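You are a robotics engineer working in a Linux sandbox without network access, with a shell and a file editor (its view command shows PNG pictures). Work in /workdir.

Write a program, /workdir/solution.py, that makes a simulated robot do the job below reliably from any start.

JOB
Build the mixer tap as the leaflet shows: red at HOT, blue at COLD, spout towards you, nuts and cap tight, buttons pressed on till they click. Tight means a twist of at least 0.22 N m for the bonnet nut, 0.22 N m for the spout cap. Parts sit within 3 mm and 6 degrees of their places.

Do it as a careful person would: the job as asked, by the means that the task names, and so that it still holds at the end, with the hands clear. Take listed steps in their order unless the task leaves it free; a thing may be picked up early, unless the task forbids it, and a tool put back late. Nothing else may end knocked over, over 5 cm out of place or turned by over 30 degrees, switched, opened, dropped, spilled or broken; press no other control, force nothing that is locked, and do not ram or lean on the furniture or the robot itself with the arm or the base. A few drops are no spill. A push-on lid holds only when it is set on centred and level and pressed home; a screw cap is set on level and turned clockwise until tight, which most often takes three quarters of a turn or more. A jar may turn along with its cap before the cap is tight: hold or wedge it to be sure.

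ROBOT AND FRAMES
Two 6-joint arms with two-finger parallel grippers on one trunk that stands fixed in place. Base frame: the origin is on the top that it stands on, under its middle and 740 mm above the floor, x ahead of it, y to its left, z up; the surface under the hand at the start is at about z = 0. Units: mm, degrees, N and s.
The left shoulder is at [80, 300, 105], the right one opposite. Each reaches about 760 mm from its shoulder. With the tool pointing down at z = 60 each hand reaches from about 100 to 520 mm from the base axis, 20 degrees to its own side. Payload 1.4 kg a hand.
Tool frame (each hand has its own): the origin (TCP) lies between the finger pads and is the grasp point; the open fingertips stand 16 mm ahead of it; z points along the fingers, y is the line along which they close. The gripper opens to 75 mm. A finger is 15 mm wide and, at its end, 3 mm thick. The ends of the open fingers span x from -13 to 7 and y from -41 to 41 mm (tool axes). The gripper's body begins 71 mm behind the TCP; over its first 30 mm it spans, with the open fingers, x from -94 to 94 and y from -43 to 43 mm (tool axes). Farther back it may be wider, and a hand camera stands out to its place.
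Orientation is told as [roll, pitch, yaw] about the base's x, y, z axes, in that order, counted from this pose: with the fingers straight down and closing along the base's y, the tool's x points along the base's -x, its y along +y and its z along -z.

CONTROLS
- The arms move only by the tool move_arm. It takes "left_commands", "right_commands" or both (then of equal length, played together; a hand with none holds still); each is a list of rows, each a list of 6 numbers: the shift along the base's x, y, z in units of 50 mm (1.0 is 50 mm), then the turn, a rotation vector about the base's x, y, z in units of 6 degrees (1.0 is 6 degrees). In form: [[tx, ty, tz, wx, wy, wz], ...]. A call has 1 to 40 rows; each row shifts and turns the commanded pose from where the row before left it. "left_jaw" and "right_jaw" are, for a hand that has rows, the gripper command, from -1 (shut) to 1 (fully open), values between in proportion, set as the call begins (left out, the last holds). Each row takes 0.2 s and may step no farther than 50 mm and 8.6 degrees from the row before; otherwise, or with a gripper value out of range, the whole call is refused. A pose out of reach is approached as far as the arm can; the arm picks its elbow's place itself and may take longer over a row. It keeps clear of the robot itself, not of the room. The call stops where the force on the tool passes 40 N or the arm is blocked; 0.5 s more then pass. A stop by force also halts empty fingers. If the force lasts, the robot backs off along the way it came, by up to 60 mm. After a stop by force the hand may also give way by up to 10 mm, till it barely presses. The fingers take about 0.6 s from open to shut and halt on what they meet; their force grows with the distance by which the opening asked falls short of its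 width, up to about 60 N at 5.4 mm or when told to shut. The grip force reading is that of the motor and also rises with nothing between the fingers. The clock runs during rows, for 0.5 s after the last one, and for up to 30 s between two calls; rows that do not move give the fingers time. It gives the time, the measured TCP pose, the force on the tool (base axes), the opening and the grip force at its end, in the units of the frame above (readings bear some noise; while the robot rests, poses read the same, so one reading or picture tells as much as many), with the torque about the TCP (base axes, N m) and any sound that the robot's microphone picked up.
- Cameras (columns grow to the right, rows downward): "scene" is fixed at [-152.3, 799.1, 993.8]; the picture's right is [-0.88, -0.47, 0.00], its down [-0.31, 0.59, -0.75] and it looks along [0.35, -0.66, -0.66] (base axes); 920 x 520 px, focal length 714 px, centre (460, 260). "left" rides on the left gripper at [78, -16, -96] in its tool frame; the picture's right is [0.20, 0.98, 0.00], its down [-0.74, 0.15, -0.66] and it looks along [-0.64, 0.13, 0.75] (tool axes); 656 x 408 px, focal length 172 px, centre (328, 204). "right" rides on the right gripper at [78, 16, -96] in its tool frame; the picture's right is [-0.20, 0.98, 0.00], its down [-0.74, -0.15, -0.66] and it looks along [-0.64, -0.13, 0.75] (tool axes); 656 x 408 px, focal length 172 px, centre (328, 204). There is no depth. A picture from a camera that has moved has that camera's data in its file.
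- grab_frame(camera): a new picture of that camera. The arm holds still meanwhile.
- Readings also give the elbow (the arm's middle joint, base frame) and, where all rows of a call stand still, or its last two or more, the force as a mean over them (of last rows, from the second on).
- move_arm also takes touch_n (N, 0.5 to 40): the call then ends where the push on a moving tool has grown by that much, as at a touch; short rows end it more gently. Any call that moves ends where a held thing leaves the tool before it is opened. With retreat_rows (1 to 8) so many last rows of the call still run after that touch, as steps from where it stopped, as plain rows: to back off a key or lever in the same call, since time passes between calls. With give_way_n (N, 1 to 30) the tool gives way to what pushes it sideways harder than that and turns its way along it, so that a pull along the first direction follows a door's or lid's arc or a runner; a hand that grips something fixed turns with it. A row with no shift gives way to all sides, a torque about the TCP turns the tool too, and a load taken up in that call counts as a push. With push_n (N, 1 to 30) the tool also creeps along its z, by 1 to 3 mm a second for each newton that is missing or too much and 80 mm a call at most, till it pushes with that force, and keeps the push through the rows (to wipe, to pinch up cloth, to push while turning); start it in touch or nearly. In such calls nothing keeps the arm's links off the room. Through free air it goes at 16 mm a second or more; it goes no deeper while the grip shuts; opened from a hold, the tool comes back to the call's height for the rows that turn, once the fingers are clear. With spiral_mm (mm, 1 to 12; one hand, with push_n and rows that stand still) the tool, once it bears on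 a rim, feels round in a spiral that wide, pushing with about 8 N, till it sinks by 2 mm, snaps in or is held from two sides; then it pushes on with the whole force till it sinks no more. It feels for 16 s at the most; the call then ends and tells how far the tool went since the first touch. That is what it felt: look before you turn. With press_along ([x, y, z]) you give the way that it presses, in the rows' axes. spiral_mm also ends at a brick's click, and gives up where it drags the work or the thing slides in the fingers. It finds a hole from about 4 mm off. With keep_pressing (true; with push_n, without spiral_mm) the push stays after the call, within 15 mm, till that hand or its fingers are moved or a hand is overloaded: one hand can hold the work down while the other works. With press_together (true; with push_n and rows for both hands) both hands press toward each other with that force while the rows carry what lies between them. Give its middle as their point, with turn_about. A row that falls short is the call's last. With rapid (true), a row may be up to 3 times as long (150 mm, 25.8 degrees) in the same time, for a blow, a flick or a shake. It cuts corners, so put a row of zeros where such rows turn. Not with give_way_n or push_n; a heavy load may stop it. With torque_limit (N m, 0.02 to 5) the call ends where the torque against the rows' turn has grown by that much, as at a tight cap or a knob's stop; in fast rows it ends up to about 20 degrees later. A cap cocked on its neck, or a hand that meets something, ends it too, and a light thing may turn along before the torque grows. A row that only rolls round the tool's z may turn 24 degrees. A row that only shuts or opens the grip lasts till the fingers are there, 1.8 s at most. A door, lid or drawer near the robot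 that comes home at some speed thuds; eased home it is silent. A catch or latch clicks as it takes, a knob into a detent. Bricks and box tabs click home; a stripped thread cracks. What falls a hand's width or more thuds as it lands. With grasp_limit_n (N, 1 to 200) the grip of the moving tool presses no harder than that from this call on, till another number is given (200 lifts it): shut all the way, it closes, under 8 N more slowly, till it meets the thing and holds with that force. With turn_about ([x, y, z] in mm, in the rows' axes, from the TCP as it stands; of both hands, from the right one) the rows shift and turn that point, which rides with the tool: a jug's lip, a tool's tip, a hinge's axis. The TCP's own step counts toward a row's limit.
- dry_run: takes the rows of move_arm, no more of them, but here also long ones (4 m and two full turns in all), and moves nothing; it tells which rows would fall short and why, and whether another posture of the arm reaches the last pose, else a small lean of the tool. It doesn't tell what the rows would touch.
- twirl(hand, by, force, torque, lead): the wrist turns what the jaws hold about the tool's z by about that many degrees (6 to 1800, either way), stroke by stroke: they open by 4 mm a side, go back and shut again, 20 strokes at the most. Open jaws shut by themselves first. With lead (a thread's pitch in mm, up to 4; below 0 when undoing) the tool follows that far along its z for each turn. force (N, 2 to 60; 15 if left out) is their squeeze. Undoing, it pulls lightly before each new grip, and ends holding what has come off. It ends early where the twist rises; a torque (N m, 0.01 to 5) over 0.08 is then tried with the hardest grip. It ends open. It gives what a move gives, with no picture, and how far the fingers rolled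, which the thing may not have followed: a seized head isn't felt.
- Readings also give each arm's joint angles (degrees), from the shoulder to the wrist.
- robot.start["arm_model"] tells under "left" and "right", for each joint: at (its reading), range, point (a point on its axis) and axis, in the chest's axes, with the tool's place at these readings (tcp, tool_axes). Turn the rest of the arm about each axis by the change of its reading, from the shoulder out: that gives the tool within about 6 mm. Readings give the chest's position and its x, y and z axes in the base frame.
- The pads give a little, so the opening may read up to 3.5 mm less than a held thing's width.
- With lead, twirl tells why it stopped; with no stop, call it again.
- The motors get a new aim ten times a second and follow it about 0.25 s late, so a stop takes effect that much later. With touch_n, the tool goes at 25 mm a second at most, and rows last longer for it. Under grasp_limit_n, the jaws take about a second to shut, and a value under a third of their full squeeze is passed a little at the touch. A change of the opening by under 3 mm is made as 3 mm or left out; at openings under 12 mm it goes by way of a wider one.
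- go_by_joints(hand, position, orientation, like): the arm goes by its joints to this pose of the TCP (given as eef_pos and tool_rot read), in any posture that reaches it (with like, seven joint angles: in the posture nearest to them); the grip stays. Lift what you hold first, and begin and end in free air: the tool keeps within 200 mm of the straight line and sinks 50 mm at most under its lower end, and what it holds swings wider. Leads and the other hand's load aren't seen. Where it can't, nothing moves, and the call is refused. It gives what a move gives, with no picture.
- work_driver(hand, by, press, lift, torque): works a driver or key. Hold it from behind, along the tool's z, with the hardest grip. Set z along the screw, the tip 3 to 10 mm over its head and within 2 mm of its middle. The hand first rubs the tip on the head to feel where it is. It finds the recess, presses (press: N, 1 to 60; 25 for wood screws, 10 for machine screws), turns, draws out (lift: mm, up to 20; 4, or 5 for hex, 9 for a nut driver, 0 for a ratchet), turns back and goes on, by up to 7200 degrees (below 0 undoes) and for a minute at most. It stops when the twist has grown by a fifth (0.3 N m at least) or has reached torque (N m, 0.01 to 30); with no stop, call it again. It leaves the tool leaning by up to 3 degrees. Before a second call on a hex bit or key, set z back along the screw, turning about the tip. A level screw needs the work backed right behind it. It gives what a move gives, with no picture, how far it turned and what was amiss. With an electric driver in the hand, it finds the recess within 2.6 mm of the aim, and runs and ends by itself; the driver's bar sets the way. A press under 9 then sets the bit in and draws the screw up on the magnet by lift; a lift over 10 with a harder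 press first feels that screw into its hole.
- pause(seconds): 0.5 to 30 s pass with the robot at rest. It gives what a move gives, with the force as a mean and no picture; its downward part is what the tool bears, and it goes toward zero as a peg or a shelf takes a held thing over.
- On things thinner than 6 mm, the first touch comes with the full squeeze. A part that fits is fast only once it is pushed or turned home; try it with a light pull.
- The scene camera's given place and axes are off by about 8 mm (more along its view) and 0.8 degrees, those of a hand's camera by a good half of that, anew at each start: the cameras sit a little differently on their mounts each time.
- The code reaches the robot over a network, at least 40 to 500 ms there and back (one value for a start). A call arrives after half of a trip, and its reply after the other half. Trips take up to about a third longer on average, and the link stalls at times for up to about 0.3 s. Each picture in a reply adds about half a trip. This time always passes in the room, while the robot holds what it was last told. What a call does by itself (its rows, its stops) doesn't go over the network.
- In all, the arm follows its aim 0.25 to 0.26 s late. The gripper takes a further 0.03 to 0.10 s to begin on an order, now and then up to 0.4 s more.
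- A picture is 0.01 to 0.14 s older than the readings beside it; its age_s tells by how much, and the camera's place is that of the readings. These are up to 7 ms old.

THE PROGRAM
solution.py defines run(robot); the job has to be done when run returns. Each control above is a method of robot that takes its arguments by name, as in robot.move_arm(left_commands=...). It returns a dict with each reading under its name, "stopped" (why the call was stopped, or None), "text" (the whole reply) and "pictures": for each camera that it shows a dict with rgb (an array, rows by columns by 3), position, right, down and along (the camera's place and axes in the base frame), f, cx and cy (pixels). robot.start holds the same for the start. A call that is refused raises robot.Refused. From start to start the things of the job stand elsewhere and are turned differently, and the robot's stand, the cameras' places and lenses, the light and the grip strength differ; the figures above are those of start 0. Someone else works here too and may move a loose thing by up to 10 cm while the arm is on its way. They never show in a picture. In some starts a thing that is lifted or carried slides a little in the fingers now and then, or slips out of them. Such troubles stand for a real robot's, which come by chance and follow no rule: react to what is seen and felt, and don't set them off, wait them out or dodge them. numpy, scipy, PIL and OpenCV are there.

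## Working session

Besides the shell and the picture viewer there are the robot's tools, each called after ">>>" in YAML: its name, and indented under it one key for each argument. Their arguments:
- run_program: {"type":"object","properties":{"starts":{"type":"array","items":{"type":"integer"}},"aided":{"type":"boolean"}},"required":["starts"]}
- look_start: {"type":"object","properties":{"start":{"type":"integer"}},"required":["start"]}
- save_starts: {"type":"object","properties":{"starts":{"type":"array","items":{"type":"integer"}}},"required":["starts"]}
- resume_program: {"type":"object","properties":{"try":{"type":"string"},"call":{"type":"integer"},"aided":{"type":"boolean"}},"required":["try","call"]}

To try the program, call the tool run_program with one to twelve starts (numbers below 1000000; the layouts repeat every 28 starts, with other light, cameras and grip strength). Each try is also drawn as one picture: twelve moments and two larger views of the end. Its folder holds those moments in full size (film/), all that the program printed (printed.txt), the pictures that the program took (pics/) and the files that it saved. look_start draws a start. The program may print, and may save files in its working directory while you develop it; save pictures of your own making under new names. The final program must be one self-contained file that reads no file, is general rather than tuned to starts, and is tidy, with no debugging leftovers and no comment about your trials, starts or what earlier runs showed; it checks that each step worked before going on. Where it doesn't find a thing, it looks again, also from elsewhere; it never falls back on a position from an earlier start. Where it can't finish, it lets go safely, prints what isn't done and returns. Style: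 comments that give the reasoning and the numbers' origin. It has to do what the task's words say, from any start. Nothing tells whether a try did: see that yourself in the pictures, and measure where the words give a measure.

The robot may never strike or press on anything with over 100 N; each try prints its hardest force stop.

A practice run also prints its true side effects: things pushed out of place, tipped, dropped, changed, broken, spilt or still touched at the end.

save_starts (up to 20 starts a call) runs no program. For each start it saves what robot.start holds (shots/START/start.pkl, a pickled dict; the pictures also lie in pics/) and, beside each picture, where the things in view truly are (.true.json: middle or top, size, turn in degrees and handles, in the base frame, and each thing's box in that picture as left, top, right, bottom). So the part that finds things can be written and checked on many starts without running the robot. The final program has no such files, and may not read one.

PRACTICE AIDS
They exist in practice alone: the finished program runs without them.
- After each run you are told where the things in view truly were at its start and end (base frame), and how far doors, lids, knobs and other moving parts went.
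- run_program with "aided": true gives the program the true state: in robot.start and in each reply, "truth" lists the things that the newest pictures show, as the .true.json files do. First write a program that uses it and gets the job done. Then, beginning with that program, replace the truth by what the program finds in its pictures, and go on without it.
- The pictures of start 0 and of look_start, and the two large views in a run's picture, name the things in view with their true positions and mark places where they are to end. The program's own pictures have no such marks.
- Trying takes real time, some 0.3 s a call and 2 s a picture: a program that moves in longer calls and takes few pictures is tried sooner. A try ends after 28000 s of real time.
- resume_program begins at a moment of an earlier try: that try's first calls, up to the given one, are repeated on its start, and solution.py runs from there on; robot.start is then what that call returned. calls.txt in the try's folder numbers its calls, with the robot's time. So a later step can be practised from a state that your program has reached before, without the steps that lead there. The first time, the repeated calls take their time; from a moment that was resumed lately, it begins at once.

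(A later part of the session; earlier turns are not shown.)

```bash
cd /workdir; cat src/60_job*
```

```text
# ---------------------------------------------------------------------------- the job

class Kind(NamedTuple):
    """How a kind of part is found, held and mounted; lengths in mm."""
    stands: float    # height of its foot as it is laid out
    width: float     # between the fingers
    tips: float      # height of the fingertips over its foot: low to hold it, high to let it in
    spare: float     # how much higher they may be if something is in the way
    lean: int        # degrees that the hand may lean and still push it home without tilting it
    gates: tuple     # heights of its foot at which it meets a post or a stem
    lowest: float = 0        # and at which the fingers can take it no farther
    headings: tuple = ROUND  # to try in the search


STEM_TOP = 113
KINDS = {  # in the order of the search: large and plain things first
    "base plate": Kind(14, 55, -3, 4.7, 40, (MIDDLE_TOP, SIDE_TOP), 34.5, LONG),
    "deck cover": Kind(0, 58, 4, 6, 40, (MIDDLE_TOP, SIDE_TOP), 0, LONG),
    "spout": Kind(8, 41, 4, 8, 35, (MIDDLE_TOP,), 0, POINTED),
    "bell cover": Kind(0, 51, 8, 10, 25, (STEM_TOP, 80)),
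    "tap knob": Kind(0, 43, 5, 10, 20, (STEM_TOP,)),
    "spout cap": Kind(0, 40, 3, 5, 20, (MIDDLE_TOP,), MIDDLE_TOP - 3),
    "bonnet nut": Kind(0, 39, 2.5, 6, 15, (STEM_TOP, STEM_TOP - 10, SIDE_TOP), SIDE_TOP - 3),
    "bearing ring": Kind(0, 41, 1.5, 3.3, 20, (MIDDLE_TOP,)),
    "hot cartridge": Kind(6, 10, 34, 12, 10, (SIDE_TOP,)),
    "cold cartridge": Kind(6, 10, 34, 12, 10, (SIDE_TOP,)),
    "diverter": Kind(6, 15, 16, 5, 10, (MIDDLE_TOP,), 95),
    "hot button": Kind(0, 20, 2.5, 4, 10, (STEM_TOP,)),
    "cold button": Kind(0, 20, 2.5, 4, 10, (STEM_TOP,)),
    "valve seat": Kind(0, 19, 5, 1.8, 10, (SIDE_TOP,), 70.2),
}
REVERSIBLE = ("valve seat", "bearing ring", "tap knob", "diverter")  # their two ends are alike
# How much higher than usual the fingers hold these to screw them on. A stroke of twirl ends up
# to 3 mm higher or lower; under a nut there is room, under the cap lies a ring that drags the spout.
SCREWED = {"bonnet nut": -4, "spout cap": 2}
THREAD = 2  # mm a turn

# The leaflet's steps: the part, its post and the height of its foot when it is home.
HOT, MIDDLE, COLD = PITCH, 0.0, -PITCH
LEAFLET = [("base plate", MIDDLE, BOARD), ("deck cover", MIDDLE, 35.2),
           ("valve seat", HOT, 38), ("valve seat", COLD, 38),
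           ("hot cartridge", HOT, 47.5), ("cold cartridge", COLD, 47.5),
           ("bonnet nut", HOT, 65.8), ("bonnet nut", COLD, 65.8),
           ("bell cover", HOT, 51), ("bell cover", COLD, 51),
           ("tap knob", HOT, 84.3), ("tap knob", COLD, 84.3),
           ("hot button", HOT, 108.5), ("cold button", COLD, 108.5),
           ("diverter", MIDDLE, 80), ("bearing ring", MIDDLE, 51), ("spout", MIDDLE, 59.3),
           ("bearing ring", MIDDLE, 91.7), ("spout cap", MIDDLE, 99)]

# Places (x, y, z), yaws and leans from which the hands' cameras cover the table, well above
# the tallest post; the last of each is where that hand waits while the other one works.
ROUNDS = {
    "right": [((330, -200, 155), 0, 5), ((330, -90, 155), 45, 8), ((400, -20, 150), 25, 25),
              ((220, -60, 150), 20, 0), ((190, -220, 150), 10, 0), ((210, -370, 150), -20, 0),
              ((340, -370, 150), -15, 5), ((450, -340, 150), -10, 20), ((430, -190, 155), 10, 20),
              ((230, -300, 160), 0, 3)],
    "left": [((540, 200, 120), -20, 35), ((470, 170, 140), -10, 20), ((330, 200, 140), 0, 5), ((300, 60, 140), -50, 10),
             ((200, 190, 140), -10, 0), ((210, 410, 165), 30, 3)],
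}


class Handle(NamedTuple):
    """A stretch of a part that the fingers can close on, in the part's frame."""
    tips: np.ndarray  # the point of its axis that the fingertips reach down to
    axes: np.ndarray  # z is that axis
    width: float
    spare: float


def usual_handle(part):
    kind = KINDS[part.name]
    return Handle(kind.tips * UP, np.eye(3), kind.width, kind.spare)


def handles(part):
    """Where a part can be taken as it lies now, to be put somewhere else."""
    usual = usual_handle(part)
    if part.name == "spout":  # the tube serves to roll it, and if the hub is hemmed in
        tube = [Handle(np.array([x, 0, 10.8 - 0.3 * x]), aligning(UP, np.array([1, 0, -0.3])), 18, 3)
                for x in (-60, -85)]
        return [usual] * int(slant(part.R) < 35) + tube
    if KINDS[part.name].headings == LONG:
        return [usual._replace(tips=usual.tips + (0, y, 0)) for y in (0, 45, -45)]
    if slant(part.R) > 135:
        return [usual._replace(tips=(part.shape.top - min(6, 0.2 * part.shape.top)) * UP, axes=OVER)]
    return [usual]


class Hold(NamedTuple):
    """How the hand sits on a handle: its yaw about the axis and its lean from it, in degrees."""
    handle: Handle
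    yaw: float
    lean: float

    def axes(self):
        return self.handle.axes @ attitude(self.yaw, self.lean)

    def centre(self):
        """The pads' last 5 mm lie on the axis; a fingertip is 14 mm wide."""
        height = 5 * np.cos(self.lean * RAD) + 7 * abs(np.sin(self.lean * RAD))
        return self.handle.tips + height * self.handle.axes[:, 2]


class Plan(NamedTuple):
    cost: float
    take: Hold
    put: Hold
    tilt: float  # degrees by which the part is still tilted when it is let go


class Grasp:
    """The hand round a part that has the pose p, R, opened wider than the part by the gape."""

    def __init__(self, arm, part, p, R, hold, obstacles, gape=10):
        self.hold, self.opening, self.R = hold, min(75, hold.handle.width + gape), R @ hold.axes()
        self.p = p + R @ hold.centre() - 11 * self.R[:, 2]
        self.up = unit(UP - self.R[2, 1] * self.R[:, 1])  # the steepest way out, along the pads
        # The fingertips stay 1 mm above what is under them, the rest 3 degrees off the table.
        cloud = hand_cloud(arm.side, self.opening)
        points = cloud @ self.R.T + self.p
        low = -(points[:, 2] + 0.06 * cloud[:, 2]).min()
        self.lift = max(0, obstacles.lifts(points)[0] + 1.6, low) / self.up[2]
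        self.p = self.p + min(self.lift, 12) * self.up
        self.room = obstacles.clearance(cloud @ self.R.T + self.p)
        along = abs(self.up @ R @ hold.handle.axes[:, 2])
        self.fits = (self.room >= 0 and self.lift * along < hold.handle.spare
                     and self.lift ** 2 * (1 - along ** 2) < 4.7 ** 2)  # the pads still cover the axis
        top = max(part.shape.summit(p, R), (p + R @ hold.centre())[2] + hold.handle.width / 2 * (along < 0.7))
        # At full speed the hand comes no nearer than 8 mm to the part and 5 mm to anything else.
        clear = obstacles.lifts(cloud @ self.R.T + self.p)[2]
        self.hover = max(top + 8 - (self.p + 16 * self.R[:, 2])[2], clear * (clear < WALL)) / self.up[2]

    def pose(self, up=0.0):
        return self.p + up * self.up, self.R


class Job:
    def __init__(self, robot):
        self.scene = Scene()
        self.right, self.left = (Arm(robot, self.scene, name) for name in ("right", "left"))
        self.body = self.scene.add("body", SHAPES["body"], swell=0)
        self.body.loose = False
        self.parts = [self.scene.add(name, SHAPES[name]) for name, _, _ in LEAFLET]
        self.spout = next(part for part in self.parts if part.name == "spout")
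        self.steps = list(LEAFLET)  # those that are still to do
        self.ground = None

    # ------------------------------------------------------------------------ looking round

    def standing(self, but=None):
        return [thing for thing in self.scene.known() if thing.hand is None and thing is not but]

    def obstacles(self, but=None, apart_from=None):
        return Obstacles(relief(self.standing(but), self.ground, apart_from))

    def around(self, part, handle):
        """What the hand has to keep clear of as it takes a part; at the spout's hub, the tube counts."""
        return self.obstacles(None, part.p) if part is self.spout and not handle.tips[0] else self.obstacles(part)

    def survey(self):
        scene, views = self.scene, []
        for arm in (self.right, self.left):
            arm.go(arm.line(np.r_[arm.p[:2] - (15, 0), 150], attitude(0, 8), 30), rest=0)
            for place, yaw, lean in ROUNDS[arm.name]:
                arm.go(arm.line(np.array(place, float), attitude(yaw, lean), 35), rest=3)
                views.append(arm.look())
                if self.body.p is None:
                    self.find_body(views[-1])
            if self.body.p is None:
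                raise Trouble("the tap's body is not to be seen")
        scene.pin(self.body)
        for _ in range(2):  # each part that is found places the cameras better for the rest
            self.review(views)
            search = Search(scene, views)
            for name in KINDS:
                for part in self.parts:
                    if part.name == name and part.p is None:
                        self.find(part, search)
            scene.props = [Thing("prop", PROPS[part.name], part.p, part.R)
                           for part in self.standing() if part.name in PROPS]
        for part in self.parts:
            if part.p is None:
                self.glimpse(part, views)
        self.ground, self.right.wall = furniture(search, self.standing() + scene.props)

    def review(self, views):
        """Fits the scene to earlier pictures once more."""
        for view in views:
            self.scene.absorb(view)
        for arm in (self.right, self.left):
            arm.note(arm.reply)

    def find_body(self, view):
        """The red and the blue label tell roughly where the body is; its edges do the rest."""
        headings = [turn(angle * UP) for angle in range(-45, 46, 3)]
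        found = Search(self.scene, [view]).by_colour(self.body.shape, 0, headings, 1.0)
        if found and found[0][0] > 0.6:
            self.scene.put(self.body, *found[0][1:], (25, 25, 0, 0, 0, 6))
            self.scene.absorb(view)

    def find(self, part, search):
        """Looks for a part that stands as it was laid out."""
        kind = KINDS[part.name]
        attitudes = [turn(angle * UP) for angle in kind.headings]
        found = search.candidates(part.shape, kind.stands, attitudes, relief(self.standing()) < kind.stands + 3)
        found = [guess for guess in found if guess[0] > 0.45 and guess[1] > 0.33]
        if found:
            self.scene.put(part, *max(found, key=lambda guess: guess[0] * guess[1] ** 2)[2:], (2, 2, 0.2, 0, 0, 1))

    def glimpse(self, part, views):
        """Looks for a part that stands on the table in each picture by itself, and tells whether it
        is there: far from the known things the cameras are placed too badly to agree."""
        kind = KINDS[part.name]
        if kind.stands or kind.headings != ROUND:
            return False
        free = cv2.dilate(relief(self.standing() + self.scene.props, self.ground), disc(20)) == 0
        for place, _ in part.tried:  # a hand has been there in vain
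            free &= np.linalg.norm(GRID - place[:2], axis=2) > 30
        found = [guess for view in views
                 for guess in Search(self.scene, [view]).candidates(part.shape, 0, [np.eye(3)], free)
                 if guess[0] > 0.55 and guess[1] > 0.48]
        if found:
            self.scene.put(part, *max(found, key=lambda guess: guess[0] * guess[1] ** 2)[2:], (10, 10, 0.2, 0, 0, 1))
            self.review(sorted(views, key=lambda view: np.linalg.norm(view.eye - part.p)))
        return bool(found)

    def seek(self, part):
        """Looks for a part in any pose: round where it was lost, then all over the table."""
        part.sought, views = True, []
        everywhere = [(arm, np.array(place, float), yaw, lean) for arm in (self.right, self.left)
                      for place, yaw, lean in ROUNDS[arm.name]]

        def search(stops, near, within):
            views.extend(filter(None, (self.view_from(*stop) for stop in stops)))
            if not views:
                return 0, None, None
            return Search(self.scene, views).fallen(part.shape, tumbles(KINDS[part.name].headings), near,
                                                    within, relief(self.standing(), self.ground))

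        for stops, within in ((self.three_sides(part.last_place, 150), 130), (everywhere, 700)):
            score, p, R = search(stops, part.last_place, within)
            if 0.3 < score < 0.7:  # clutter scores up to 0.45, a clear view of the part over 0.7
                score, p, R = search(self.three_sides(p + R @ part.shape.cloud.mean(0), 105), p, 50)
            if score < 0.55 and self.glimpse(part, views):
                return
            if score > 0.45:
                if part.name in REVERSIBLE and slant(R) > 90:
                    p, R = p + part.shape.top * R[:, 2], R @ OVER
                if abs(R[2, 2]) > 0.99 and p[2] + part.shape.lowest(R) < 3 and part is not self.spout:
                    R = aligning(R[:, 2], np.sign(R[2, 2]) * UP) @ R  # flat on the table
                    self.scene.put(part, np.r_[p[:2], -part.shape.lowest(R)], R, (2, 2, 0.2, 0, 0, 1))
                else:
                    self.scene.put(part, p, R, (1.5, 1.5, 1.5, 4, 4, 4))
                part.missed = np.linalg.norm(p - part.last_place) < 8
                return self.review(views)

    def three_sides(self, near, height):
        """Viewpoints round a place, for the nearer hand."""
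        arm = self.right if near[1] < 30 else self.left
        base = arm.chain.points[0] * (1, 1, 0)
        out = (near - base) * (1, 1, 0)
        above = base + np.clip(np.linalg.norm(out) - 20, 170, 460) * unit(out) + height * UP
        return [(arm, above, arm.bearing(near) + yaw, 5) for yaw in (70, 0, -70)]

    def view_from(self, arm, place, yaw, lean):
        """A picture from a place, or None. If it must, the hand leans farther outwards, or
        keeps higher or nearer to the middle of the table."""
        inwards, obstacles, failed = unit(((300, -150 * arm.side, 0) - place) * (1, 1, 0)), self.obstacles(), []
        for shift, height, more in product((0, 40, 80), (place[2], 150), (0, 8, 16, 24, 32)):
            p = np.r_[(place + shift * inwards)[:2], height]
            R = turn(-more * turn(arm.bearing(p) * UP)[:, 1]) @ attitude(yaw, lean)
            if arm.reaches(p, R, 1) and obstacles.clearance(hand_cloud(arm.side, 75) @ R.T + p) >= 5:
                try:
                    self.travel(arm, p, R, 75)
                    return arm.look()
                except Trouble as trouble:
                    failed.append(trouble)
                if len(failed) == 3:
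                    break
        print(f"No picture from {place.round()}.", *failed[:1])
        return None

    def watch(self, arm):
        """Takes a picture, and gives up the place of any loose part that it should show well but doesn't."""
        view = arm.look()
        gone = [thing for thing, marks in view.sight.items()
                if thing.loose and not thing.missed and thing.hand is None and thing.support < 0.27
< truncated lines 290-468 >
....axes().T
        rim = part.shape.lowest(R) - part.shape.lowest(tilted)

        def pose(z):
            return self.over(arm, held, p + (rim + z) * UP, tilted)

        self.travel(arm, *pose(12))
        arm.look()
        arm.settle(*pose(6), within=1.5, tries=2)
        arm.touch(*pose(-2), 6)
        spread = (3, 3, 0.2, 0, 0, 1) if abs(R[2, 2]) > 0.996 else (3, 3, 1, 4, 4, 4)
        self.let_go(arm, np.r_[part.pose()[0][:2], p[2]], R, spread)
        self.confirm(arm, part)

    def move_aside(self, part, shun=None):
        """Moves a part to a clear spot, righting it as far as that goes; tells whether a hand could."""
        for (R, *limits), handle in product(self.rests(part), handles(part)):
            spot = self.relay_spot(part, R, shun)
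            if spot is None:
                continue
            plans = [(self.plan(arm, part, handle, spot, R, 15, *limits), arm) for arm in (self.left, self.right)]
            plans = [(plan, arm) for plan, arm in plans if plan]
            if plans:
                plan, arm = min(plans, key=lambda pair: pair[0].cost)
                turned = max(slant(part.R), slant(R)) > 30
                self.take(arm, part, plan.take)
                self.set_down(arm, spot, R, plan.put, plan.tilt)
                if turned:  # it may have rolled, or its ends may have been mistaken for each other
                    part.lose()
                    self.seek(part)
                if part.p is None:
                    raise Trouble(f"the {part.name} has got away")
                return True
        return False

    def relay(self, part):
        """Moves a part to where the right hand can take it well, or else what hems it in."""
        def apart(other):
            ours, theirs = (thing.shape.cloud[::3] @ thing.R.T + thing.p for thing in (part, other))
            return np.linalg.norm(ours[:, None, :2] - theirs[:, :2], axis=2).min()

        others = sorted((other for other in self.standing(part) if other.loose and apart(other) < 50), key=apart)
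        if not (self.move_aside(part) or any(self.move_aside(other, part.p) for other in others)):
            part.lose()  # a new look may show it otherwise
            raise Trouble(f"neither hand can take the {part.name}")

    # ------------------------------------------------------------------------ mounting

    def insert(self, axis, home, hold):
        """Threads the part in the right hand on to its post and takes it as far down as it can."""
        arm, part = self.right, self.right.load
        kind, clicks, aim = KINDS[part.name], arm.clicks, axis

        def pose(z):
            return self.over(arm, hold, aim + z * UP, self.body.R)

        def foot():
            return part.pose()[0] - aim

        def align(z):
            for _ in range(3):
                if np.linalg.norm(foot()[:2]) < 0.5 and foot()[2] < z + 4:
                    break
                arm.settle(*pose(z), within=0.4, tries=2)
                arm.look()

        def arrived(gate, end):
            arm.look()
            return arm.clicks > clicks or foot()[2] < end + min(4, (gate - end) / 2)

        part.tried.append((axis, heading(pose(0)[1])))
        # The first look is from high enough for a part that has slid down on the way.
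        self.travel(arm, *pose(kind.gates[0] + (17 if arm.reaches(*pose(kind.gates[0] + 17), 1) else 9)))
        arm.look()
        borne = home > kind.lowest or part.name in SCREWED
        higher = (((0, 0, 11) - part.p) @ part.R - hold.centre())[2]  # than the fingers were to hold it
        depth = max(home, kind.lowest - (not borne) * higher)
        for gate, end in zip(kind.gates, [gate + 4 for gate in kind.gates[1:]] + [depth]):
            # Where something bears the part at the end, aim past it: the arm gives by 3 N a mm.
            beyond, aim = 4 * (end == depth and borne), axis.copy()
            for _ in range(4):
                align(gate + 3)
                arm.touch(*pose(end - beyond), 10)
                if arrived(gate, end):
                    break
                drift = foot()[:2]
                if part.name != "valve seat" or foot()[2] > gate - 1:
                    arm.push(10, 3, spiral_mm=3)
                    if arrived(gate, end):
                        break
                aim[:2] = axis[:2] - np.clip(0.7 * drift, -2, 2)  # the soft arm will drift that way again
                arm.go(arm.line(*pose(gate + 4), 6))
                arm.look()
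            else:
                arm.go(arm.line(*pose(kind.gates[0] + 9), 6))
                raise Trouble(f"the {part.name} does not go down its post")

    def place(self, part, axis, home):
        """Takes a part and leaves it on its post."""
        kind, arm = KINDS[part.name], self.right
        depth = max(home, kind.lowest)

        def direct():
            return self.plan(arm, part, usual_handle(part), axis + depth * UP, self.body.R,
                             kind.gates[0] + 9 - depth, kind.lean)

        plan = direct()
        if not self.spout.loose and self.covered(part) < 90 and (plan is None or plan.cost > 30):
            self.swivel(45 * np.sign((part.p - axis) @ self.body.R[:, 1]), within=6)
            plan = direct()
        for _ in range(4):
            if plan is None:
                self.relay(part)
                plan = direct()
        if plan is None:
            raise Trouble(f"the hand finds no way to mount the {part.name}")
        self.take(arm, part, plan.take)
        self.insert(axis, home, plan.put)
        rests = part.pose()[0][2] if part.name in SCREWED else home
        part.loose = False
        self.let_go(arm, axis + rests * UP, self.body.R, (0.5, 0.5, 1.5, 0.7, 0.7, 1.5 * (kind.headings != ROUND)))
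        if part.name != "valve seat":  # that drops out of sight; the cartridge's height will tell
            self.confirm(arm, part)

    def stroke(self, part, axis, hold, by, **options):
        """Turns a threaded part with one stroke of the wrist; the hand drifts with each, so it
        is centred first. Tells whether the twist stopped it."""
        arm = self.right
        grasp = Grasp(arm, part, axis + part.p[2] * UP, np.eye(3), hold, self.obstacles(part), 20)
        arm.settle(*grasp.pose(SCREWED[part.name]), within=0.8)
        reply = arm.call("twirl", hand=arm.name, by=by, lead=np.sign(by) * THREAD, **options)
        arm.lose_step()
        if arm.opening < grasp.opening - 8:
            arm.send([], rest=4, opening=grasp.opening)
        return "torque asked" in reply["text"]

    def tighten(self, part, axis, home):
        """Turns until the twist passes 0.35 N m twice running: 0.22 and a margin for the friction."""
        arm, tight = self.right, 0
        part.R = np.eye(3)
        holds = [Hold(usual_handle(part), yaw, 0) for yaw in (60, 30, 45, 75, 90)]
        best = self.best_grasp(arm, part, part.p, part.R, holds, self.obstacles(part))
        hold = best[1].hold if best else holds[0]
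        self.approach(arm, part, hold)
        for _ in range(18):  # the threads take some ten strokes
            tight = (tight + 1) * self.stroke(part, axis, hold, 110, force=25, torque=0.35)
            self.scene.put(part, axis + max(home, part.p[2] - 0.5 * (not tight)) * UP, np.eye(3),
                           (0.5, 0.5, 1, 0.5, 0.5, 0))
            arm.look()
            if tight == 2:
                return self.withdraw(arm, part)
        raise Trouble(f"the {part.name} does not get tight")

    def slacken(self, part, axis):
        part.R, hold = np.eye(3), Hold(usual_handle(part), -50, 0)
        self.approach(self.right, part, hold)
        self.stroke(part, axis, hold, -110, force=60)
        self.withdraw(self.right, part)

    def press(self, part, clicks):
        """Presses a button home with the shut fingertips, harder if it hasn't clicked."""
        arm = self.right
        R = attitude(heading(arm.R), 5)

        def pose(z):
            return part.p + z * UP - 16 * R[:, 2], R

        self.travel(arm, *pose(22))
        arm.send([], rest=5, opening=0, grasp_limit_n=15)
        for force in (20, 30):
            arm.look()
            arm.settle(*pose(15))
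            arm.touch(*pose(7), 4)
            arm.push(force, 8)
            arm.go(arm.line(*pose(24), 5))
            if arm.clicks > clicks:
                break
        else:
            print(f"The {part.name} was pressed with {force} N, but no click was heard.")
        arm.send([], rest=4, opening=50)
        self.confirm(arm, part)

    def over_tube(self, angle, up):
        """The tool's pose over the spout at an angle; at up = 0 the tips are 5 mm under the tube's middle."""
        yaw = heading(self.body.R) + angle
        return self.spout.p + turn(yaw * UP) @ (-110, 0, 58 + up), attitude(yaw)

    def spout_angle(self):
        """Looks along the mounted spout: degrees by which it is turned anticlockwise from the front."""
        self.travel(self.right, *self.over_tube(self.spout_turn(), 27), 40)
        self.confirm(self.right, self.spout)
        return self.spout_turn()

    def spout_turn(self):
        return wrapped(heading(self.spout.R) - heading(self.body.R))

    def swivel(self, goal, within):
        """Turns the mounted spout to an angle, its tube loosely between the fingers."""
        arm, spout = self.right, self.spout
        for lag in (0.7, 1.5, 2.5, 2.5):  # the fingers' play, and more if the soft arm falls short
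            begin = self.spout_angle()
            if abs(begin - goal) < within:
                return
            end = goal + lag * np.sign(goal - begin)
            arm.settle(*self.over_tube(begin, 27), within=2)
            arm.go(arm.line(*self.over_tube(begin, 0), 8))
            arm.send([], rest=5, opening=19.5)
            arm.go([self.over_tube(angle, 0) for angle in np.linspace(begin, end, int(abs(end - begin) / 3) + 3)[1:]])
            arm.settle(*self.over_tube(end, 0))
            spout.R = turn((goal - begin) * UP) @ spout.R
            arm.send([], rest=4, opening=40)
            arm.rise(27)
        raise Trouble("the spout does not turn")

    def clamp_spout(self, cap, axis, home):
        """Tightens the cap. That drags the spout clockwise by 2 to 3 degrees and then locks it,
        so the spout is set off the other way first."""
        ahead = 2.5
        for _ in range(3):
            self.swivel(ahead, within=1.3)
            self.tighten(cap, axis, home)
            angle = self.spout_angle()
            if abs(angle) < 4.3:  # 6 are allowed, and the pictures tell it to one
                return
            self.slacken(cap, axis)
            ahead = np.clip(ahead - angle / 3, 0, 4)
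        self.tighten(cap, axis, home)
        print(f"The spout may be {angle:.0f} degrees off the front.")

    def mount(self, part, post, home):
        axis, clicks = self.body.p + self.body.R @ (0, post, 0), self.right.clicks
        if part.loose and np.linalg.norm(part.p - axis - home * UP) < 2.5 and slant(part.R) < 6:
            part.loose = False  # it was lost from sight, but has found its place
        if part.loose:
            self.place(part, axis, home)
        if "button" in part.name:
            self.press(part, clicks)
        if part.name == "bonnet nut":
            self.tighten(part, axis, home)
        if part.name == "spout cap":
            self.clamp_spout(part, axis, home)
        if abs(part.p[2] - home) > 2.5:
            print(f"The {part.name} sits {part.p[2] - home:.1f} mm too high.")

    def recover(self):
        """Empties both hands after a trouble. A part goes back where it was, unless that is a
        tight holder or it had fallen on to something."""
        for arm in (self.right, self.left):
            if arm.load:
                part, (p, R, hold) = arm.load, arm.taken_from
                kind = KINDS[part.name]
                if kind.headings == ROUND and (2 < slant(R) < 60 or p[2] + part.shape.lowest(R) > 2):
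                    flat = upright(R) if slant(R) < 60 else R
                    spot, holds = self.relay_spot(part, flat), [hold._replace(yaw=yaw) for yaw in YAWS]
                    best = spot is not None and self.best_grasp(arm, part, spot, flat, holds, self.obstacles(), 15)
                    if best:
                        p, R, hold = spot, flat, best[1].hold
                self.set_down(arm, p, R, hold)
            elif arm.finger_force > 10:  # after a slip they may have shut on something else
                arm.send([], rest=4, opening=arm.opening + 12)

    def do(self, part, post, home):
        for _ in range(10):
            try:
                self.recover()
                for other in [part] + self.parts:
                    if other.p is None and (other is part or not other.sought):
                        self.seek(other)
                    if part.p is None:
                        break
                else:
                    return self.mount(part, post, home)
            except Trouble as trouble:
                print(f"Trouble: {trouble}.")
            if part.p is None and part.sought:
                raise Trouble(f"the {part.name} is nowhere to be seen")
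        raise Trouble(f"the {part.name} could not be mounted")

    def covered(self, part):
        """How near a part lies to the line of the mounted spout; less is more in its way."""
        hub = self.body.p
        return np.inf if part.p is None else distance(part.p[None], hub, hub + self.body.R @ (-160, 0, 0))

    def build(self):
        self.survey()
        while self.steps:
            name, post, home = self.steps[0]
            # Of two like parts, the one that the spout would cover goes first.
            self.do(min((part for part in self.parts if part.name == name and part.loose), key=self.covered), post, home)
            self.steps.pop(0)

    def lower(self, arm):
        """Leaves a part on whatever is under it, if it could not be set down properly."""
        if arm.load:
            arm.touch(arm.p * (1, 1, 0), arm.R, 5)
            arm.load = None
            arm.send([], rest=4, opening=min(75, arm.opening + 12))
            arm.rise(40)

    def finish(self):
        """Empties the hands and takes them clear, as far as that goes."""
        for action in (self.recover, partial(self.lower, self.right), partial(self.lower, self.left),
                       partial(self.park, self.right), partial(self.park, self.left)):
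            try:
                action()
            except Trouble as trouble:
                print(f"Trouble: {trouble}.")


def run(robot):
    job = Job(robot)
    try:
        job.build()
    except Exception as trouble:  # whatever it is, the hands still have to let go
        print(f"Giving up: {trouble}.")
    job.finish()
    if job.steps:
        print("Not done:", ", ".join(name for name, _, _ in job.steps) + ".")
    else:
        print("The tap is built.")
```

```bash
cd /workdir; sed -n 286,470p src/60_job*
```

```text
        """Takes a picture, and gives up the place of any loose part that it should show well but doesn't."""
        view = arm.look()
        gone = [thing for thing, marks in view.sight.items()
                if thing.loose and not thing.missed and thing.hand is None and thing.support < 0.27
                and len(marks) > 20 and np.linalg.norm(thing.p - view.eye) < 300 and view.inside(thing.middle(), 50)]
        for thing in gone:
            thing.lose()
        if gone:
            raise Trouble(f"the {gone[0].name} is not where it was")
        return view

    def confirm(self, arm, part):
        view = self.watch(arm)
        if part is self.spout and not part.loose and part in view.sight:
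            self.scene.swing(part, view)
        if (part.support or 0) < 0.35:
            part.lose()
            raise Trouble(f"the {part.name} is not where it should be")

    # ------------------------------------------------------------------------ planning

    @staticmethod
    def best_grasp(arm, part, p, R, holds, obstacles, rise=None):
        """The cost of the best of some holds on a part at p, R, coming from above, and its grasp."""
        options = []
        for hold in holds:
            tool = R @ hold.axes()
            aside = abs(wrapped(heading(tool) - arm.bearing(p + R @ hold.centre())))
            if aside > 112 or tool[2, 2] > -0.45:
                continue
            grasp = Grasp(arm, part, p, R, hold, obstacles)
            failures = sum(np.linalg.norm((p - place)[:2]) < 15 and abs(wrapped(heading(tool) - failed)) < 20
                           for place, failed in part.tried)
            if grasp.fits:
                cost = 60 / (grasp.room + 1.5) + aside / 20 + 20 * abs(tool[2, 1]) + 2 * grasp.lift + 5 * failures ** 2
                options.append((cost, grasp))
        for cost, grasp in sorted(options, key=lambda option: option[0]):
            poses = [grasp.pose(rise or grasp.hover), grasp.pose()]
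            if all(arm.reaches(*pose, 3, grasp.opening) for pose in poses) and arm.may_visit(poses):
                return cost, grasp
        return None

    def plan(self, arm, part, handle, p, R, rise, most, slack=0):
        """The cheapest way for a hand that leans at most so far from a handle's axis to take a
        part and set it down at the pose p, R, coming from so many mm above. The part may stay
        tilted by the slack."""
        here, there, best = self.around(part, handle), self.obstacles(part, p if p[2] > BOARD - 1 else None), None
        choices = {ROUND: [(YAWS, YAWS)],
                   LONG: [([by], [by + end]) for by in (90, -90) for end in (0, 180)],
                   POINTED: [([by], [by]) for by in (YAWS if handle.tips[0] else range(-40, 41, 10))]}
        slopes = np.array([slant(axes @ handle.axes) for axes in (part.R, R)])

        def effort(lean):
            """The nearer to straight down the hand points, the better."""
            return np.abs(abs(lean) - slopes).sum() / 4

        for lean in sorted(range(-most, most + 1, 5), key=effort):
            if best and best.cost < effort(lean) + 7:
                break
            tilt = np.clip(lean - np.sign(lean) * slopes[1], -slack, slack)
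            for takes, puts in choices[KINDS[part.name].headings]:
                take = self.best_grasp(arm, part, part.p, part.R, [Hold(handle, yaw, lean) for yaw in takes], here)
                if take:
                    held = handle._replace(spare=min(handle.spare, max(4.7, take[1].lift + 1)))
                    put = self.best_grasp(arm, part, p, R, [Hold(held, yaw, lean - tilt) for yaw in puts], there, rise)
                    if put and (best is None or take[0] + put[0] + effort(lean) < best.cost):
                        best = Plan(take[0] + put[0] + effort(lean), take[1].hold, put[1].hold, tilt)
        return best

    def relay_spot(self, part, R, shun=None):
        """A clear spot on the table between the two arms for a part with the axes R, or None."""
        free = (relief(self.standing(part), self.ground) == 0) & (GRID[..., 0] > ROBOT_FRONT)
        room = np.minimum(cv2.distanceTransform(np.uint8(free), cv2.DIST_L2, 5) * CELL, 35)
        cloud = part.shape.cloud @ R.T
        footprint = np.zeros((201, 201), np.uint8)
        cv2.fillConvexPoly(footprint, cv2.convexHull((cloud[:, 1::-1] / CELL + 100.5).astype(np.int32)), 1)
        room = cv2.erode(room, footprint)
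        merit = room - 0.2 * np.linalg.norm(GRID + cloud[:, :2].mean(0) - (240, 0), axis=2) - 999 * (room < 5)
        if shun is not None:
            merit -= 999 * (np.linalg.norm(GRID - shun[:2], axis=2) < 110)
        if merit.max() > -999:
            return np.r_[GRID[np.unravel_index(merit.argmax(), merit.shape)], -part.shape.lowest(R)]
        return None

    def rests(self, part):
        """The attitudes to leave a part in, the best first, each with the limits for plan().

        The hand rights a toppled part by leaning one way as it takes it and the other way as it
        sets it down. That turns it by a right angle at most and works only for some ways of lying,
        so it may be laid such a way first."""
        if part is self.spout:  # off its cradle it stands on its nozzle, 11 degrees nose down
            standing = [turn(way * UP) @ turn([0, -11, 0]) for way in (0, 40, -40, 80, -80)]
            return [(R, 110, 0) for R in standing + [turn(way * UP) @ part.R for way in (40, -60, 0)]]
        if KINDS[part.name].headings == LONG:
            return [(turn(way * UP) @ upright(part.R), 45, 0) for way in (0, 30, -30, 60, -60, 90)]
        if slant(part.R) < 30:
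            return [(upright(part.R), 55, 0)]
        lying = [aligning(UP, turn(way * UP)[:, 0]) for way in (240, 0, 120, 45, 60, 180, 300)]
        radius = part.shape.cloud[:, 0].max()
        if slant(part.R) > 135:  # on its side it rocks back if its middle leans by some 2 mm
            return [(R, 60, 1.1 / radius / RAD) for R in lying] + [(OVER, 55, 0)]
        tipping = np.arctan2(radius, part.shape.top / 2) / RAD
        return [(upright(part.R), 75, 0.45 * tipping)] + [(R, 120, 0) for R in lying]

    # ------------------------------------------------------------------------ taking

    def travel(self, arm, p, R, opening=None):
        self.park(self.left if arm is self.right else self.right)
        arm.go(arm.route(p, R, self.obstacles(), opening), opening=opening)

    def park(self, arm):
        place, yaw, lean = ROUNDS[arm.name][-1]
        if np.linalg.norm(arm.p - place) > 25:
            arm.go(arm.route(np.array(place, float), attitude(yaw, lean), self.obstacles()))

    def approach(self, arm, part, hold):
        """Brings the open fingers down round a part, steering by the pictures."""
        around = self.around(part, hold.handle)

        def grasp():
            return Grasp(arm, part, part.p, part.R, hold, around, gape)

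        for gape in (22, 16, 10):
            if grasp().fits and grasp().room >= 5:
                break
        part.tried.append((part.p, heading(grasp().R)))
        top = grasp().hover
        self.travel(arm, *grasp().pose(top), grasp().opening)
        self.confirm(arm, part)
        arm.settle(*grasp().pose(top), within=gape / 4 - 1, tries=2)
        arm.go(arm.line(*grasp().pose(2.5), 10 if grasp().room >= 5 else 6))
        self.confirm(arm, part)
        arm.settle(*grasp().pose(), within=0.8)

    def take(self, arm, part, hold):
        self.approach(arm, part, hold)
        opening, handle = arm.opening, hold.handle
        arm.send([], rest=5, opening=0, grasp_limit_n=200 if part is self.spout or handle.tips[1] else 40)
        if abs(arm.opening + 1.5 - handle.width) > 4:  # the pads give by about 1.5 mm
            arm.send([], rest=4, opening=opening)
            part.lose()
            raise Trouble(f"the fingers did not close on the {part.name}")
        # The pads centre the handle and square it to themselves.
        centre, R = (part.p + part.R @ hold.centre() - arm.p) @ arm.R, arm.R.T @ part.R
        axis = R @ handle.axes[:, 2]
        R = aligning(axis, axis * (1, 0, 1)) @ R
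        if KINDS[part.name].headings == LONG:
            R = aligning(R[:, 0], np.array([0, np.sign(R[1, 0]), 0])) @ R
        arm.load, arm.gripped, arm.taken_from = part, arm.opening, (part.p, part.R, hold)
        self.scene.hand_over(part, centre * (1, 0, 1) - R @ hold.centre(), R, arm)
        arm.rise(15, rest=1)
        arm.look()
        part.firm = max(part.support or 0, 0.5)

    @staticmethod
    def over(arm, hold, p, R):
        """The tool's pose that brings the part it holds to the pose p, R."""
        part, tool = arm.load, R @ hold.axes()
        tool = aligning(tool @ part.R[:, 2], R[:, 2]) @ tool
        if KINDS[part.name].headings != ROUND:
            off = heading((tool @ part.R).T @ R)
            tool = turn(wrapped(2 * off) / 2 * R[:, 2]) @ tool
        return p - tool @ part.p, tool

    def let_go(self, arm, p, R, spread):
        """Opens the fingers and takes them off the part, which comes to rest at p with the slant of R."""
        part, arm.load = arm.load, None
        held = part.pose()[1]
        self.scene.put(part, p, aligning(held[:, 2], R[:, 2]) @ held, spread)
        arm.send([], rest=4, opening=min(75, arm.gripped + 11.5))
        self.withdraw(arm, part)

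    @staticmethod
    def withdraw(arm, part):
        """Draws the open fingers up along their pads till they are clear of a part."""
        up = unit(UP - arm.R[2, 1] * arm.R[:, 1])
        height = max(8, part.shape.summit(part.p, part.R) + 10 - (arm.p + 16 * arm.R[:, 2])[2])
        arm.go(arm.line(arm.p + height / up[2] * up, arm.R, min(10, height / 2.5)))

    def set_down(self, arm, p, R, hold, tilt=0):
        """Leaves the held part at the pose p, R; from a tilt it rocks there by itself."""
        part, held = arm.load, hold._replace(lean=hold.lean + tilt)
        tilted = R @ hold.axes() @ held.axes().T
        rim = part.shape.lowest(R) - part.shape.lowest(tilted)
```

```bash
cd /workdir; cat src/50_arm*; cat src/40_room*
```

```text
# ---------------------------------------------------------------------------- moving

@lru_cache(None)
def hand_cloud(side, opening):
    """Points all over the hand; a finger's slanted back touches things sooner than it seems to."""
    camera = Solid([(x, side * y, z) for x in (60, 98) for y in (2, 34) for z in (-125, -78)])
    back = [(-13, 0, 13), (-13, 2, 13), (-85, 0, -54), (-85, 25, -54), (-45, 0, -54), (-45, 20, -54)]
    backs = [Solid([(x, sign * (opening / 2 + out), z) for x, out, z in back]) for sign in (1, -1)]
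    return np.vstack([hand_shape(side, opening).cloud, camera.surface(10), *(solid.surface() for solid in backs)])


def row(pose, next_pose):
    """The row of move_arm that leads from one pose to the next."""
    return np.r_[(next_pose[0] - pose[0]) / 50, turn_of(next_pose[1] @ pose[1].T) / 6]


class Arm(Model):
    """Moves the tool to true poses: the model turns them into the readings to aim for."""
    # Degrees by which friction leaves each joint short of its aim.
    FRICTION = np.array([0.1, 0.1, 0.1, 0.4, 0.5, 0.45])
    # dry_run objects where the hand comes this near to the shoulder's axis or to the upper arm's.
    SHOULDER, UPPER_ARM = 49, 22

    def __init__(self, robot, scene, name):
        super().__init__(scene, robot.start, name)
        self.robot, self.scene = robot, scene
        self.order = self.read  # the pose last commanded; rows are steps from it
        self.in_step = False    # whether that is known exactly: a stop leaves it anywhere near
        self.load = self.gripped = self.taken_from = None
        self.clicks = 0
        self.reply = robot.start
        self.wall = -np.inf     # y of the wall on the right, once it has been seen

    def bearing(self, p):
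        x, y, _ = p - self.chain.points[0]
        return np.arctan2(y, x) / RAD

    def joints_for(self, p, R, margin):
        """The joint readings at which the tool truly has this pose; None if out of reach."""
        tilt, shift = self.stand()
        bearing = self.bearing(p)
        # The left arm's joints are the mirror image of the right one's.
        seed = np.array([self.side * bearing, 20, 75, 65, 90, self.side * wrapped(bearing - heading(R))])
        q, reached = self.chain.inverse(tilt.T @ (p - shift), tilt.T @ R, seed)
        q = q - self.bent(q - self.bent(q)[0])[0]
        return q if reached and self.chain.margin(q) > margin and q[2] > 15 else None

    def reaches(self, p, R, margin, opening=75):
        """Whether a pose is so many degrees within the joints' ranges, with the hand off the
        robot and the arm off the wall."""
        q = self.joints_for(p, R, margin)
        # The elbow is straight at 14 degrees; near that, the soft arm steers badly.
        if q is None or q[2] < 35 + 5 * margin:
            return False
        at, tool, axes, (base, shoulder, elbow, pitch, yaw, _) = self.chain.forward(q)
        points = hand_cloud(self.side, opening) @ tool.T + at
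        # The joints' housings reach 55 mm from their axes; the yaw motor sticks out by 58 mm.
        rightmost = min(elbow[1] - 55, pitch[1] - 55, (yaw - 22 * self.side * axes[4])[1] - 36)
        return (rightmost + self.errors[self.SHIFT][1] > self.wall + 10 + margin
                and np.linalg.norm((p - base * (1, -1, 1))[:2]) > 190  # room for the other arm
                and distance(points, shoulder * (1, 1, 0), shoulder) > self.SHOULDER + margin / 3
                and distance(points, shoulder, elbow) > self.UPPER_ARM)

    def allowed(self, poses, lead_in=()):
        """Whether the arm's own control would let it pass these poses. Asked only near its base
        and the trunk, where reaches() is not exact."""
        if all(np.linalg.norm((p - self.chain.points[0])[:2]) > 190 and p[0] > ROBOT_FRONT + 40 for p, _ in poses):
            return True
        if any(self.joints_for(*pose, margin=-2) is None for pose in poses):
            return False
        lead_in = [pose for pose in lead_in if self.joints_for(*pose, margin=0) is not None]
        orders = [self.order] + self.orders(lead_in + poses[::-(len(poses) // 40 + 1)][::-1])
        rows = [step.tolist() for step in map(row, orders, orders[1:])]
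        try:
            text = self.robot.dry_run(**{self.name + "_commands": rows})["text"]
        except self.robot.Refused:  # too long a way to be judged
            return True
        return all(int(number) <= len(lead_in) for number in re.findall(r"row (\d+)", text))

    def may_visit(self, poses):
        """The same for poses that are come at from open space, with 3 mm to spare."""
        foot, (p, R) = self.chain.points[0] * (1, 1, 0), poses[0]
        out = unit((p - foot) * (1, 1, 0))
        lead_in = (foot + 260 * out + 100 * UP, attitude(self.bearing(p))), (p + 60 * out, R)
        return self.allowed([(p - 3 * out, R) for p, R in poses], lead_in)

    def call(self, control, **arguments):
        try:
            self.reply = getattr(self.robot, control)(**arguments)
        except self.robot.Refused as refusal:
            raise Trouble(f"{control} was refused ({refusal})") from refusal
        self.note(self.reply)
        self.listen(self.reply)
        return self.reply

    def listen(self, reply):
        sounds = [line for line in reply["text"].splitlines() if "heard" in line]
        self.clicks += any("snap" in line or "click" in line for line in sounds)

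    def lose_step(self):
        self.order, self.in_step = self.read, False

    def send(self, poses, rest=2, opening=None, **options):
        """Commands a list of poses, one a row, then rests for some rows; tells what stopped it."""
        rows, poses = [], [self.order] + poses
        for step in map(row, poses, poses[1:]):
            count = int(max(np.linalg.norm(step[:3]), np.linalg.norm(step[3:]) * 6 / 8.4) / 0.98) + 1
            rows += [(step / count).tolist()] * count
        rows += [[0.0] * 6] * rest
        if opening is not None:
            options[self.name + "_jaw"] = float(np.clip(opening / 37.5 - 1, -1, 1))
        for first in range(0, len(rows), 40):
            reply = self.call("move_arm", **{self.name + "_commands": rows[first:first + 40]}, **options)
            stopped = reply["stopped"] or ("out of reach" if "out of reach" in reply["text"] else None)
            if self.load and ("left the tool" in reply["text"] or self.opening < self.gripped / 2):
                part, self.load = self.load, None
                part.lose()
                self.lose_step()
                raise Trouble(f"the {part.name} slipped out of the fingers")
            if stopped:
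                self.lose_step()
                return stopped
        self.order = poses[-1]
        return None

    def orders(self, poses):
        """What to command for some true poses, leading each joint by its friction."""
        last, orders = self.q, []
        for p, R in poses:
            q = self.joints_for(p, R, margin=-2)
            if q is None:
                raise Trouble(f"the {self.name} hand cannot reach {p.round()}")
            if np.abs(q - last).max() > 1e-6 or not orders:
                lead = self.FRICTION * np.tanh((q - last) / 0.15)
            ordered = np.clip(q + lead, *(self.chain.limits + (0.3, -0.3)).T)
            orders.append(self.chain.forward(ordered)[:2])
            last = q
        return orders

    def follow(self, poses, rest=2, **options):
        return self.send(self.orders(poses), rest, **options)

    def go(self, poses, **options):
        """Follows poses through free air; where the arm ends up then tells what was commanded."""
        stopped = self.follow(poses, **options)
        if stopped:
            raise Trouble(f"the {self.name} hand was stopped on its way ({stopped})")
        missed = self.q - self.joints_for(*poses[-1], margin=-9)
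        ordered = self.chain.inverse(*self.order, self.q)[0]
        self.order = self.chain.forward(ordered + missed * (0.3 if self.in_step else 0.9))[:2]
        self.in_step = True

    def rise(self, height, rest=2):
        self.go(self.line(self.p + height * UP, self.R, min(10, height / 2.5)), rest=rest)

    def touch(self, p, R, force):
        """Goes slowly towards a pose until the push on the tool has grown by so many N."""
        step = min(5, np.linalg.norm(p - self.p) / 4 + 0.5)
        return self.follow(self.line(p, R, step), touch_n=force) is not None

    def push(self, force, rows, **options):
        """Presses straight down; the arm's own control then decides what is commanded."""
        self.send([], rest=rows, push_n=force, press_along=[0, 0, -1], **options)
        self.lose_step()

    def settle(self, p, R, within=0.5, tries=3):
        """Corrects the pose until the fingertips are near enough to it."""
        for _ in range(tries):
            off = self.p - p + 12 * (self.R - R)[:, 2]
            if np.linalg.norm(off * (1, 1, 0.6)) < within:
                break
            self.go(self.line(p, R, 15))

    def line(self, p, R, step, start=None):
        """Poses on the straight way to a pose, step mm or a quarter as many degrees apart."""
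        p0, R0 = start or (self.p, self.R)
        spin = turn_of(R @ R0.T)
        count = int(max(np.linalg.norm(p - p0), 4 * np.linalg.norm(spin)) / step) + 1
        return [(p0 + (p - p0) * k / count, turn(spin * k / count) @ R0) for k in range(1, count + 1)]

    def route(self, p, R, obstacles, opening=None):
        """Up, across above the obstacles, and down to a pose. If need be, the way bows out
        towards the middle of the table, and the hand does its turning there."""
        opening = min(75, 2 * np.ceil(max(self.opening, opening or 0) / 2))
        yaws = [self.bearing(at) + wrapped(heading(axes) - self.bearing(at))
                for at, axes in ((self.p, self.R), (p, R))]
        first, last = turn(-yaws[0] * UP) @ self.R, turn(-yaws[1] * UP) @ R
        spin = turn_of(last @ first.T)
        length = max(np.linalg.norm((p - self.p)[:2]), 4 * abs(yaws[1] - yaws[0]), 4 * np.linalg.norm(spin))
        inwards = ((290, -150 * self.side, 0) - (p + self.p) / 2) * (1, 1, 0)
        # At least 45 mm up, over any part that was moved unnoticed; at 90, over the shoulder.
        for bow, (begin, end), floor in product((0, 40, 90), ((0, 1), (0, 0.6), (0.4, 1), (0.3, 0.7)), (45, 90)):
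            shares = np.linspace(0, 1, int((length + 2 * bow) / (end - begin) / 14) + 2)[:, None]
            places = self.p + (p - self.p) * shares + bow * np.sin(np.pi * shares) * unit(inwards)
            levels = [turn((yaws[0] + (yaws[1] - yaws[0]) * s) * UP) @ turn(spin * s) @ first
                      for s in np.interp(shares[:, 0], (begin, end), (0, 1))]
            poses = self.crossing(places, levels, floor, obstacles, opening)
            if poses:
                # A pose that is given twice lets the lagging arm catch up at a corner.
                up = self.line(np.r_[self.p[:2], poses[0][0][2]], poses[0][1], 25)
                way = up + up[-1:] + poses[2:-1:2] + poses[-1:] * 2 + self.line(p, R, 20, poses[-1])
                if self.allowed(way):
                    return way
        raise Trouble(f"the {self.name} hand finds no way to {p.round()}")

    def crossing(self, places, levels, floor, obstacles, opening):
        """Lifts poses clear of the obstacles, or gives None. Where the wrist cannot point down
        at that height, the hand leans outwards."""
        cloud = hand_cloud(self.side, opening)
        if self.load:
            load = self.load.shape.cloud @ self.load.R.T + self.load.p
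            cloud = np.vstack([cloud, load, load + (0, 0, 6)])  # it may slide down
        bearings = [turn(self.bearing(at) * UP) for at in places]
        apart = np.abs(np.subtract.outer(*[np.arange(len(places))] * 2))
        leans = np.zeros(len(places))
        for _ in range(14):
            axes = [turn(-lean * way[:, 1]) @ level for way, level, lean in zip(bearings, levels, leans)]
            needs, kept = [], []
            for at, tool in zip(places, axes):
                points = cloud @ tool.T + at
                lifts = [lift for lift in obstacles.lifts(points) if lift < WALL]
                needs.append(at[2] + max([floor - points[:, 2].min(), *lifts]))
                kept.append(len(lifts))
            if min(kept) < max(1, min(3, kept[0], kept[-1])) and min(kept[1:]) < 3:
                return None
            needs = cv2.dilate(np.array(needs), np.ones((5, 1))).ravel()
            needs[0], needs[-1] = max(needs[0], places[0, 2]), max(needs[-1], places[-1, 2])
            tops = np.minimum(np.maximum.accumulate(needs), np.maximum.accumulate(needs[::-1])[::-1])
            poses = [(np.r_[at[:2], top], tool) for at, top, tool in zip(places, tops, axes)]
            short = np.array([self.joints_for(*pose, margin=0.5) is None for pose in poses])
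            if not short.any():
                return poses if all(self.reaches(*pose, 0, opening) for pose in poses[2:-2]) else None
            leans = np.max(leans + 4 * short - 3 * apart, 1)
        return None

    def look(self):
        reply = self.robot.grab_frame(camera=self.name)
        self.listen(reply)
        view = View(self, reply["pictures"][self.name])
        nudge = 0.4 * (view.tcp - self.read[0])  # each reading has its own noise, so only in part
        self.bias, self.read = self.bias + nudge, (self.read[0] + nudge, self.read[1])
        self.scene.absorb(view)
        return view


# ---------------------------------------------------------------------------- obstacles

WALL = 200  # what asks for a higher lift than this is a wall


def outline(points):
    """The cells' polygon under some points, as OpenCV draws it with four fraction bits."""
    return cv2.convexHull(((points[:, :2] - CORNER) / CELL * 16)[:, ::-1].round().astype(np.int32))


def disc(radius):
    cells = np.arange(-int(radius / CELL), int(radius / CELL) + 1) * CELL
    return (np.hypot(*np.meshgrid(cells, cells)) <= radius + 0.5).astype(np.uint8)


def relief(things, ground=None, apart_from=None):
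    """The height of the things' tops over each cell, but for solids near an upright axis."""
    heights = np.zeros(GRID.shape[:2], np.float32) if ground is None else ground.copy()
    lumps = [solid.corners @ thing.R.T + thing.p for thing in things for solid in thing.shape.solids]
    drawn = np.zeros_like(heights)
    for corners in sorted(lumps, key=lambda corners: corners[:, 2].max()):
        if apart_from is None or np.linalg.norm(corners[:, :2] - apart_from[:2], axis=1).max() > 33:
            cv2.fillConvexPoly(drawn, outline(corners), float(corners[:, 2].max()), shift=4)
    return np.maximum(heights, drawn)


def under(heights, points):
    """The values of a map (or of several) under some points."""
    cells = np.clip(((points[..., :2] - CORNER) / CELL).round().astype(int), 0, (len(XS) - 1, len(YS) - 1))
    return heights[..., cells[..., 0], cells[..., 1]]


def gap(shape, p, R, heights):
    """How far a shape with the pose p, R floats above a relief."""
    points = shape.cloud @ R.T + p
    return (points[:, 2] - under(heights, points)).min()


def furniture(search, things):
    """Heights of all that is not a part, wherever no picture shows the table's wood, and the
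    y of the wall on the right."""
    looks = list(search.looks("wood", at_height(GRID, 0)))
    seen = sum(weight > 0.03 for _, weight in looks)
    wood = np.max([share * (weight > 0.03) for share, weight in looks], 0) > 0.4
    wood = cv2.morphologyEx(wood.astype(np.uint8), cv2.MORPH_CLOSE, disc(3)) > 0
    parts = cv2.dilate(relief(things), disc(14)) > 0
    other = cv2.morphologyEx((~wood & ~parts & (seen > 0)).astype(np.uint8), cv2.MORPH_OPEN, disc(5))
    heights = 40 * other.astype(np.float32)  # the pads and plates that lie about are lower
    # Walls stand 10 mm beyond the table's right and back edges.
    right = YS[np.argmax(wood[(XS > 130) & (XS < 480)].mean(0) > 0.4)]
    back = XS[::-1][np.argmax(wood[::-1, (YS > 130) & (YS < 330)].mean(1) > 0.4)]
    heights[(GRID[..., 0] > back) | (GRID[..., 1] < right)] = 0
    heights[(GRID[..., 0] > back + 10) | (GRID[..., 1] < right - 10)] = 900
    # The leaflet covers the table from its foot to the back, and leans back by 0.64 mm a mm.
    covered = ~wood[(XS > back - 90) & (XS < back - 30)]
    span = cv2.morphologyEx((covered.mean(0) > 0.8).astype(np.uint8), cv2.MORPH_OPEN, np.ones((80, 1)))
    span = (span.ravel() > 0) & (YS > right) & (YS < 250)
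    if span.any():
        foot = XS[::-1][np.argmax(wood[::-1, span].mean(1) > 0.5)]
        slope = np.clip(8 + (XS - foot) / 0.64, 0, 270) * (XS > foot)
        heights[:, span] = np.maximum(heights[:, span] * (XS <= foot)[:, None], slope[:, None])
    for y in (300, -300):  # the arms' own bases; Arm.reaches keeps clear of what is higher
        heights[np.linalg.norm(GRID - (60, y), axis=2) < 42] = 60
    return relief(search.scene.props, heights), right - 10


class Obstacles:
    """A height map, grown by several margins, that clouds of points are tried against."""
    MARGINS = (0, 2, 5, 9, 15)

    def __init__(self, heights):
        self.heights = heights
        grown = [cv2.dilate(heights, disc(margin)) for margin in self.MARGINS]
        self.grown = np.array([h + margin * 0.7 * (h > 0) for h, margin in zip(grown, self.MARGINS)])

    def lifts(self, points):
        """For each margin: how far the points would have to rise to keep it."""
        return (under(self.grown, points) - points[:, 2]).max(1)

    def clearance(self, points):
        """The widest margin that the points keep, or -1 if they touch something."""
        return max([-1] + [m for m, lift in zip(self.MARGINS, self.lifts(points)) if lift <= 0])
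```

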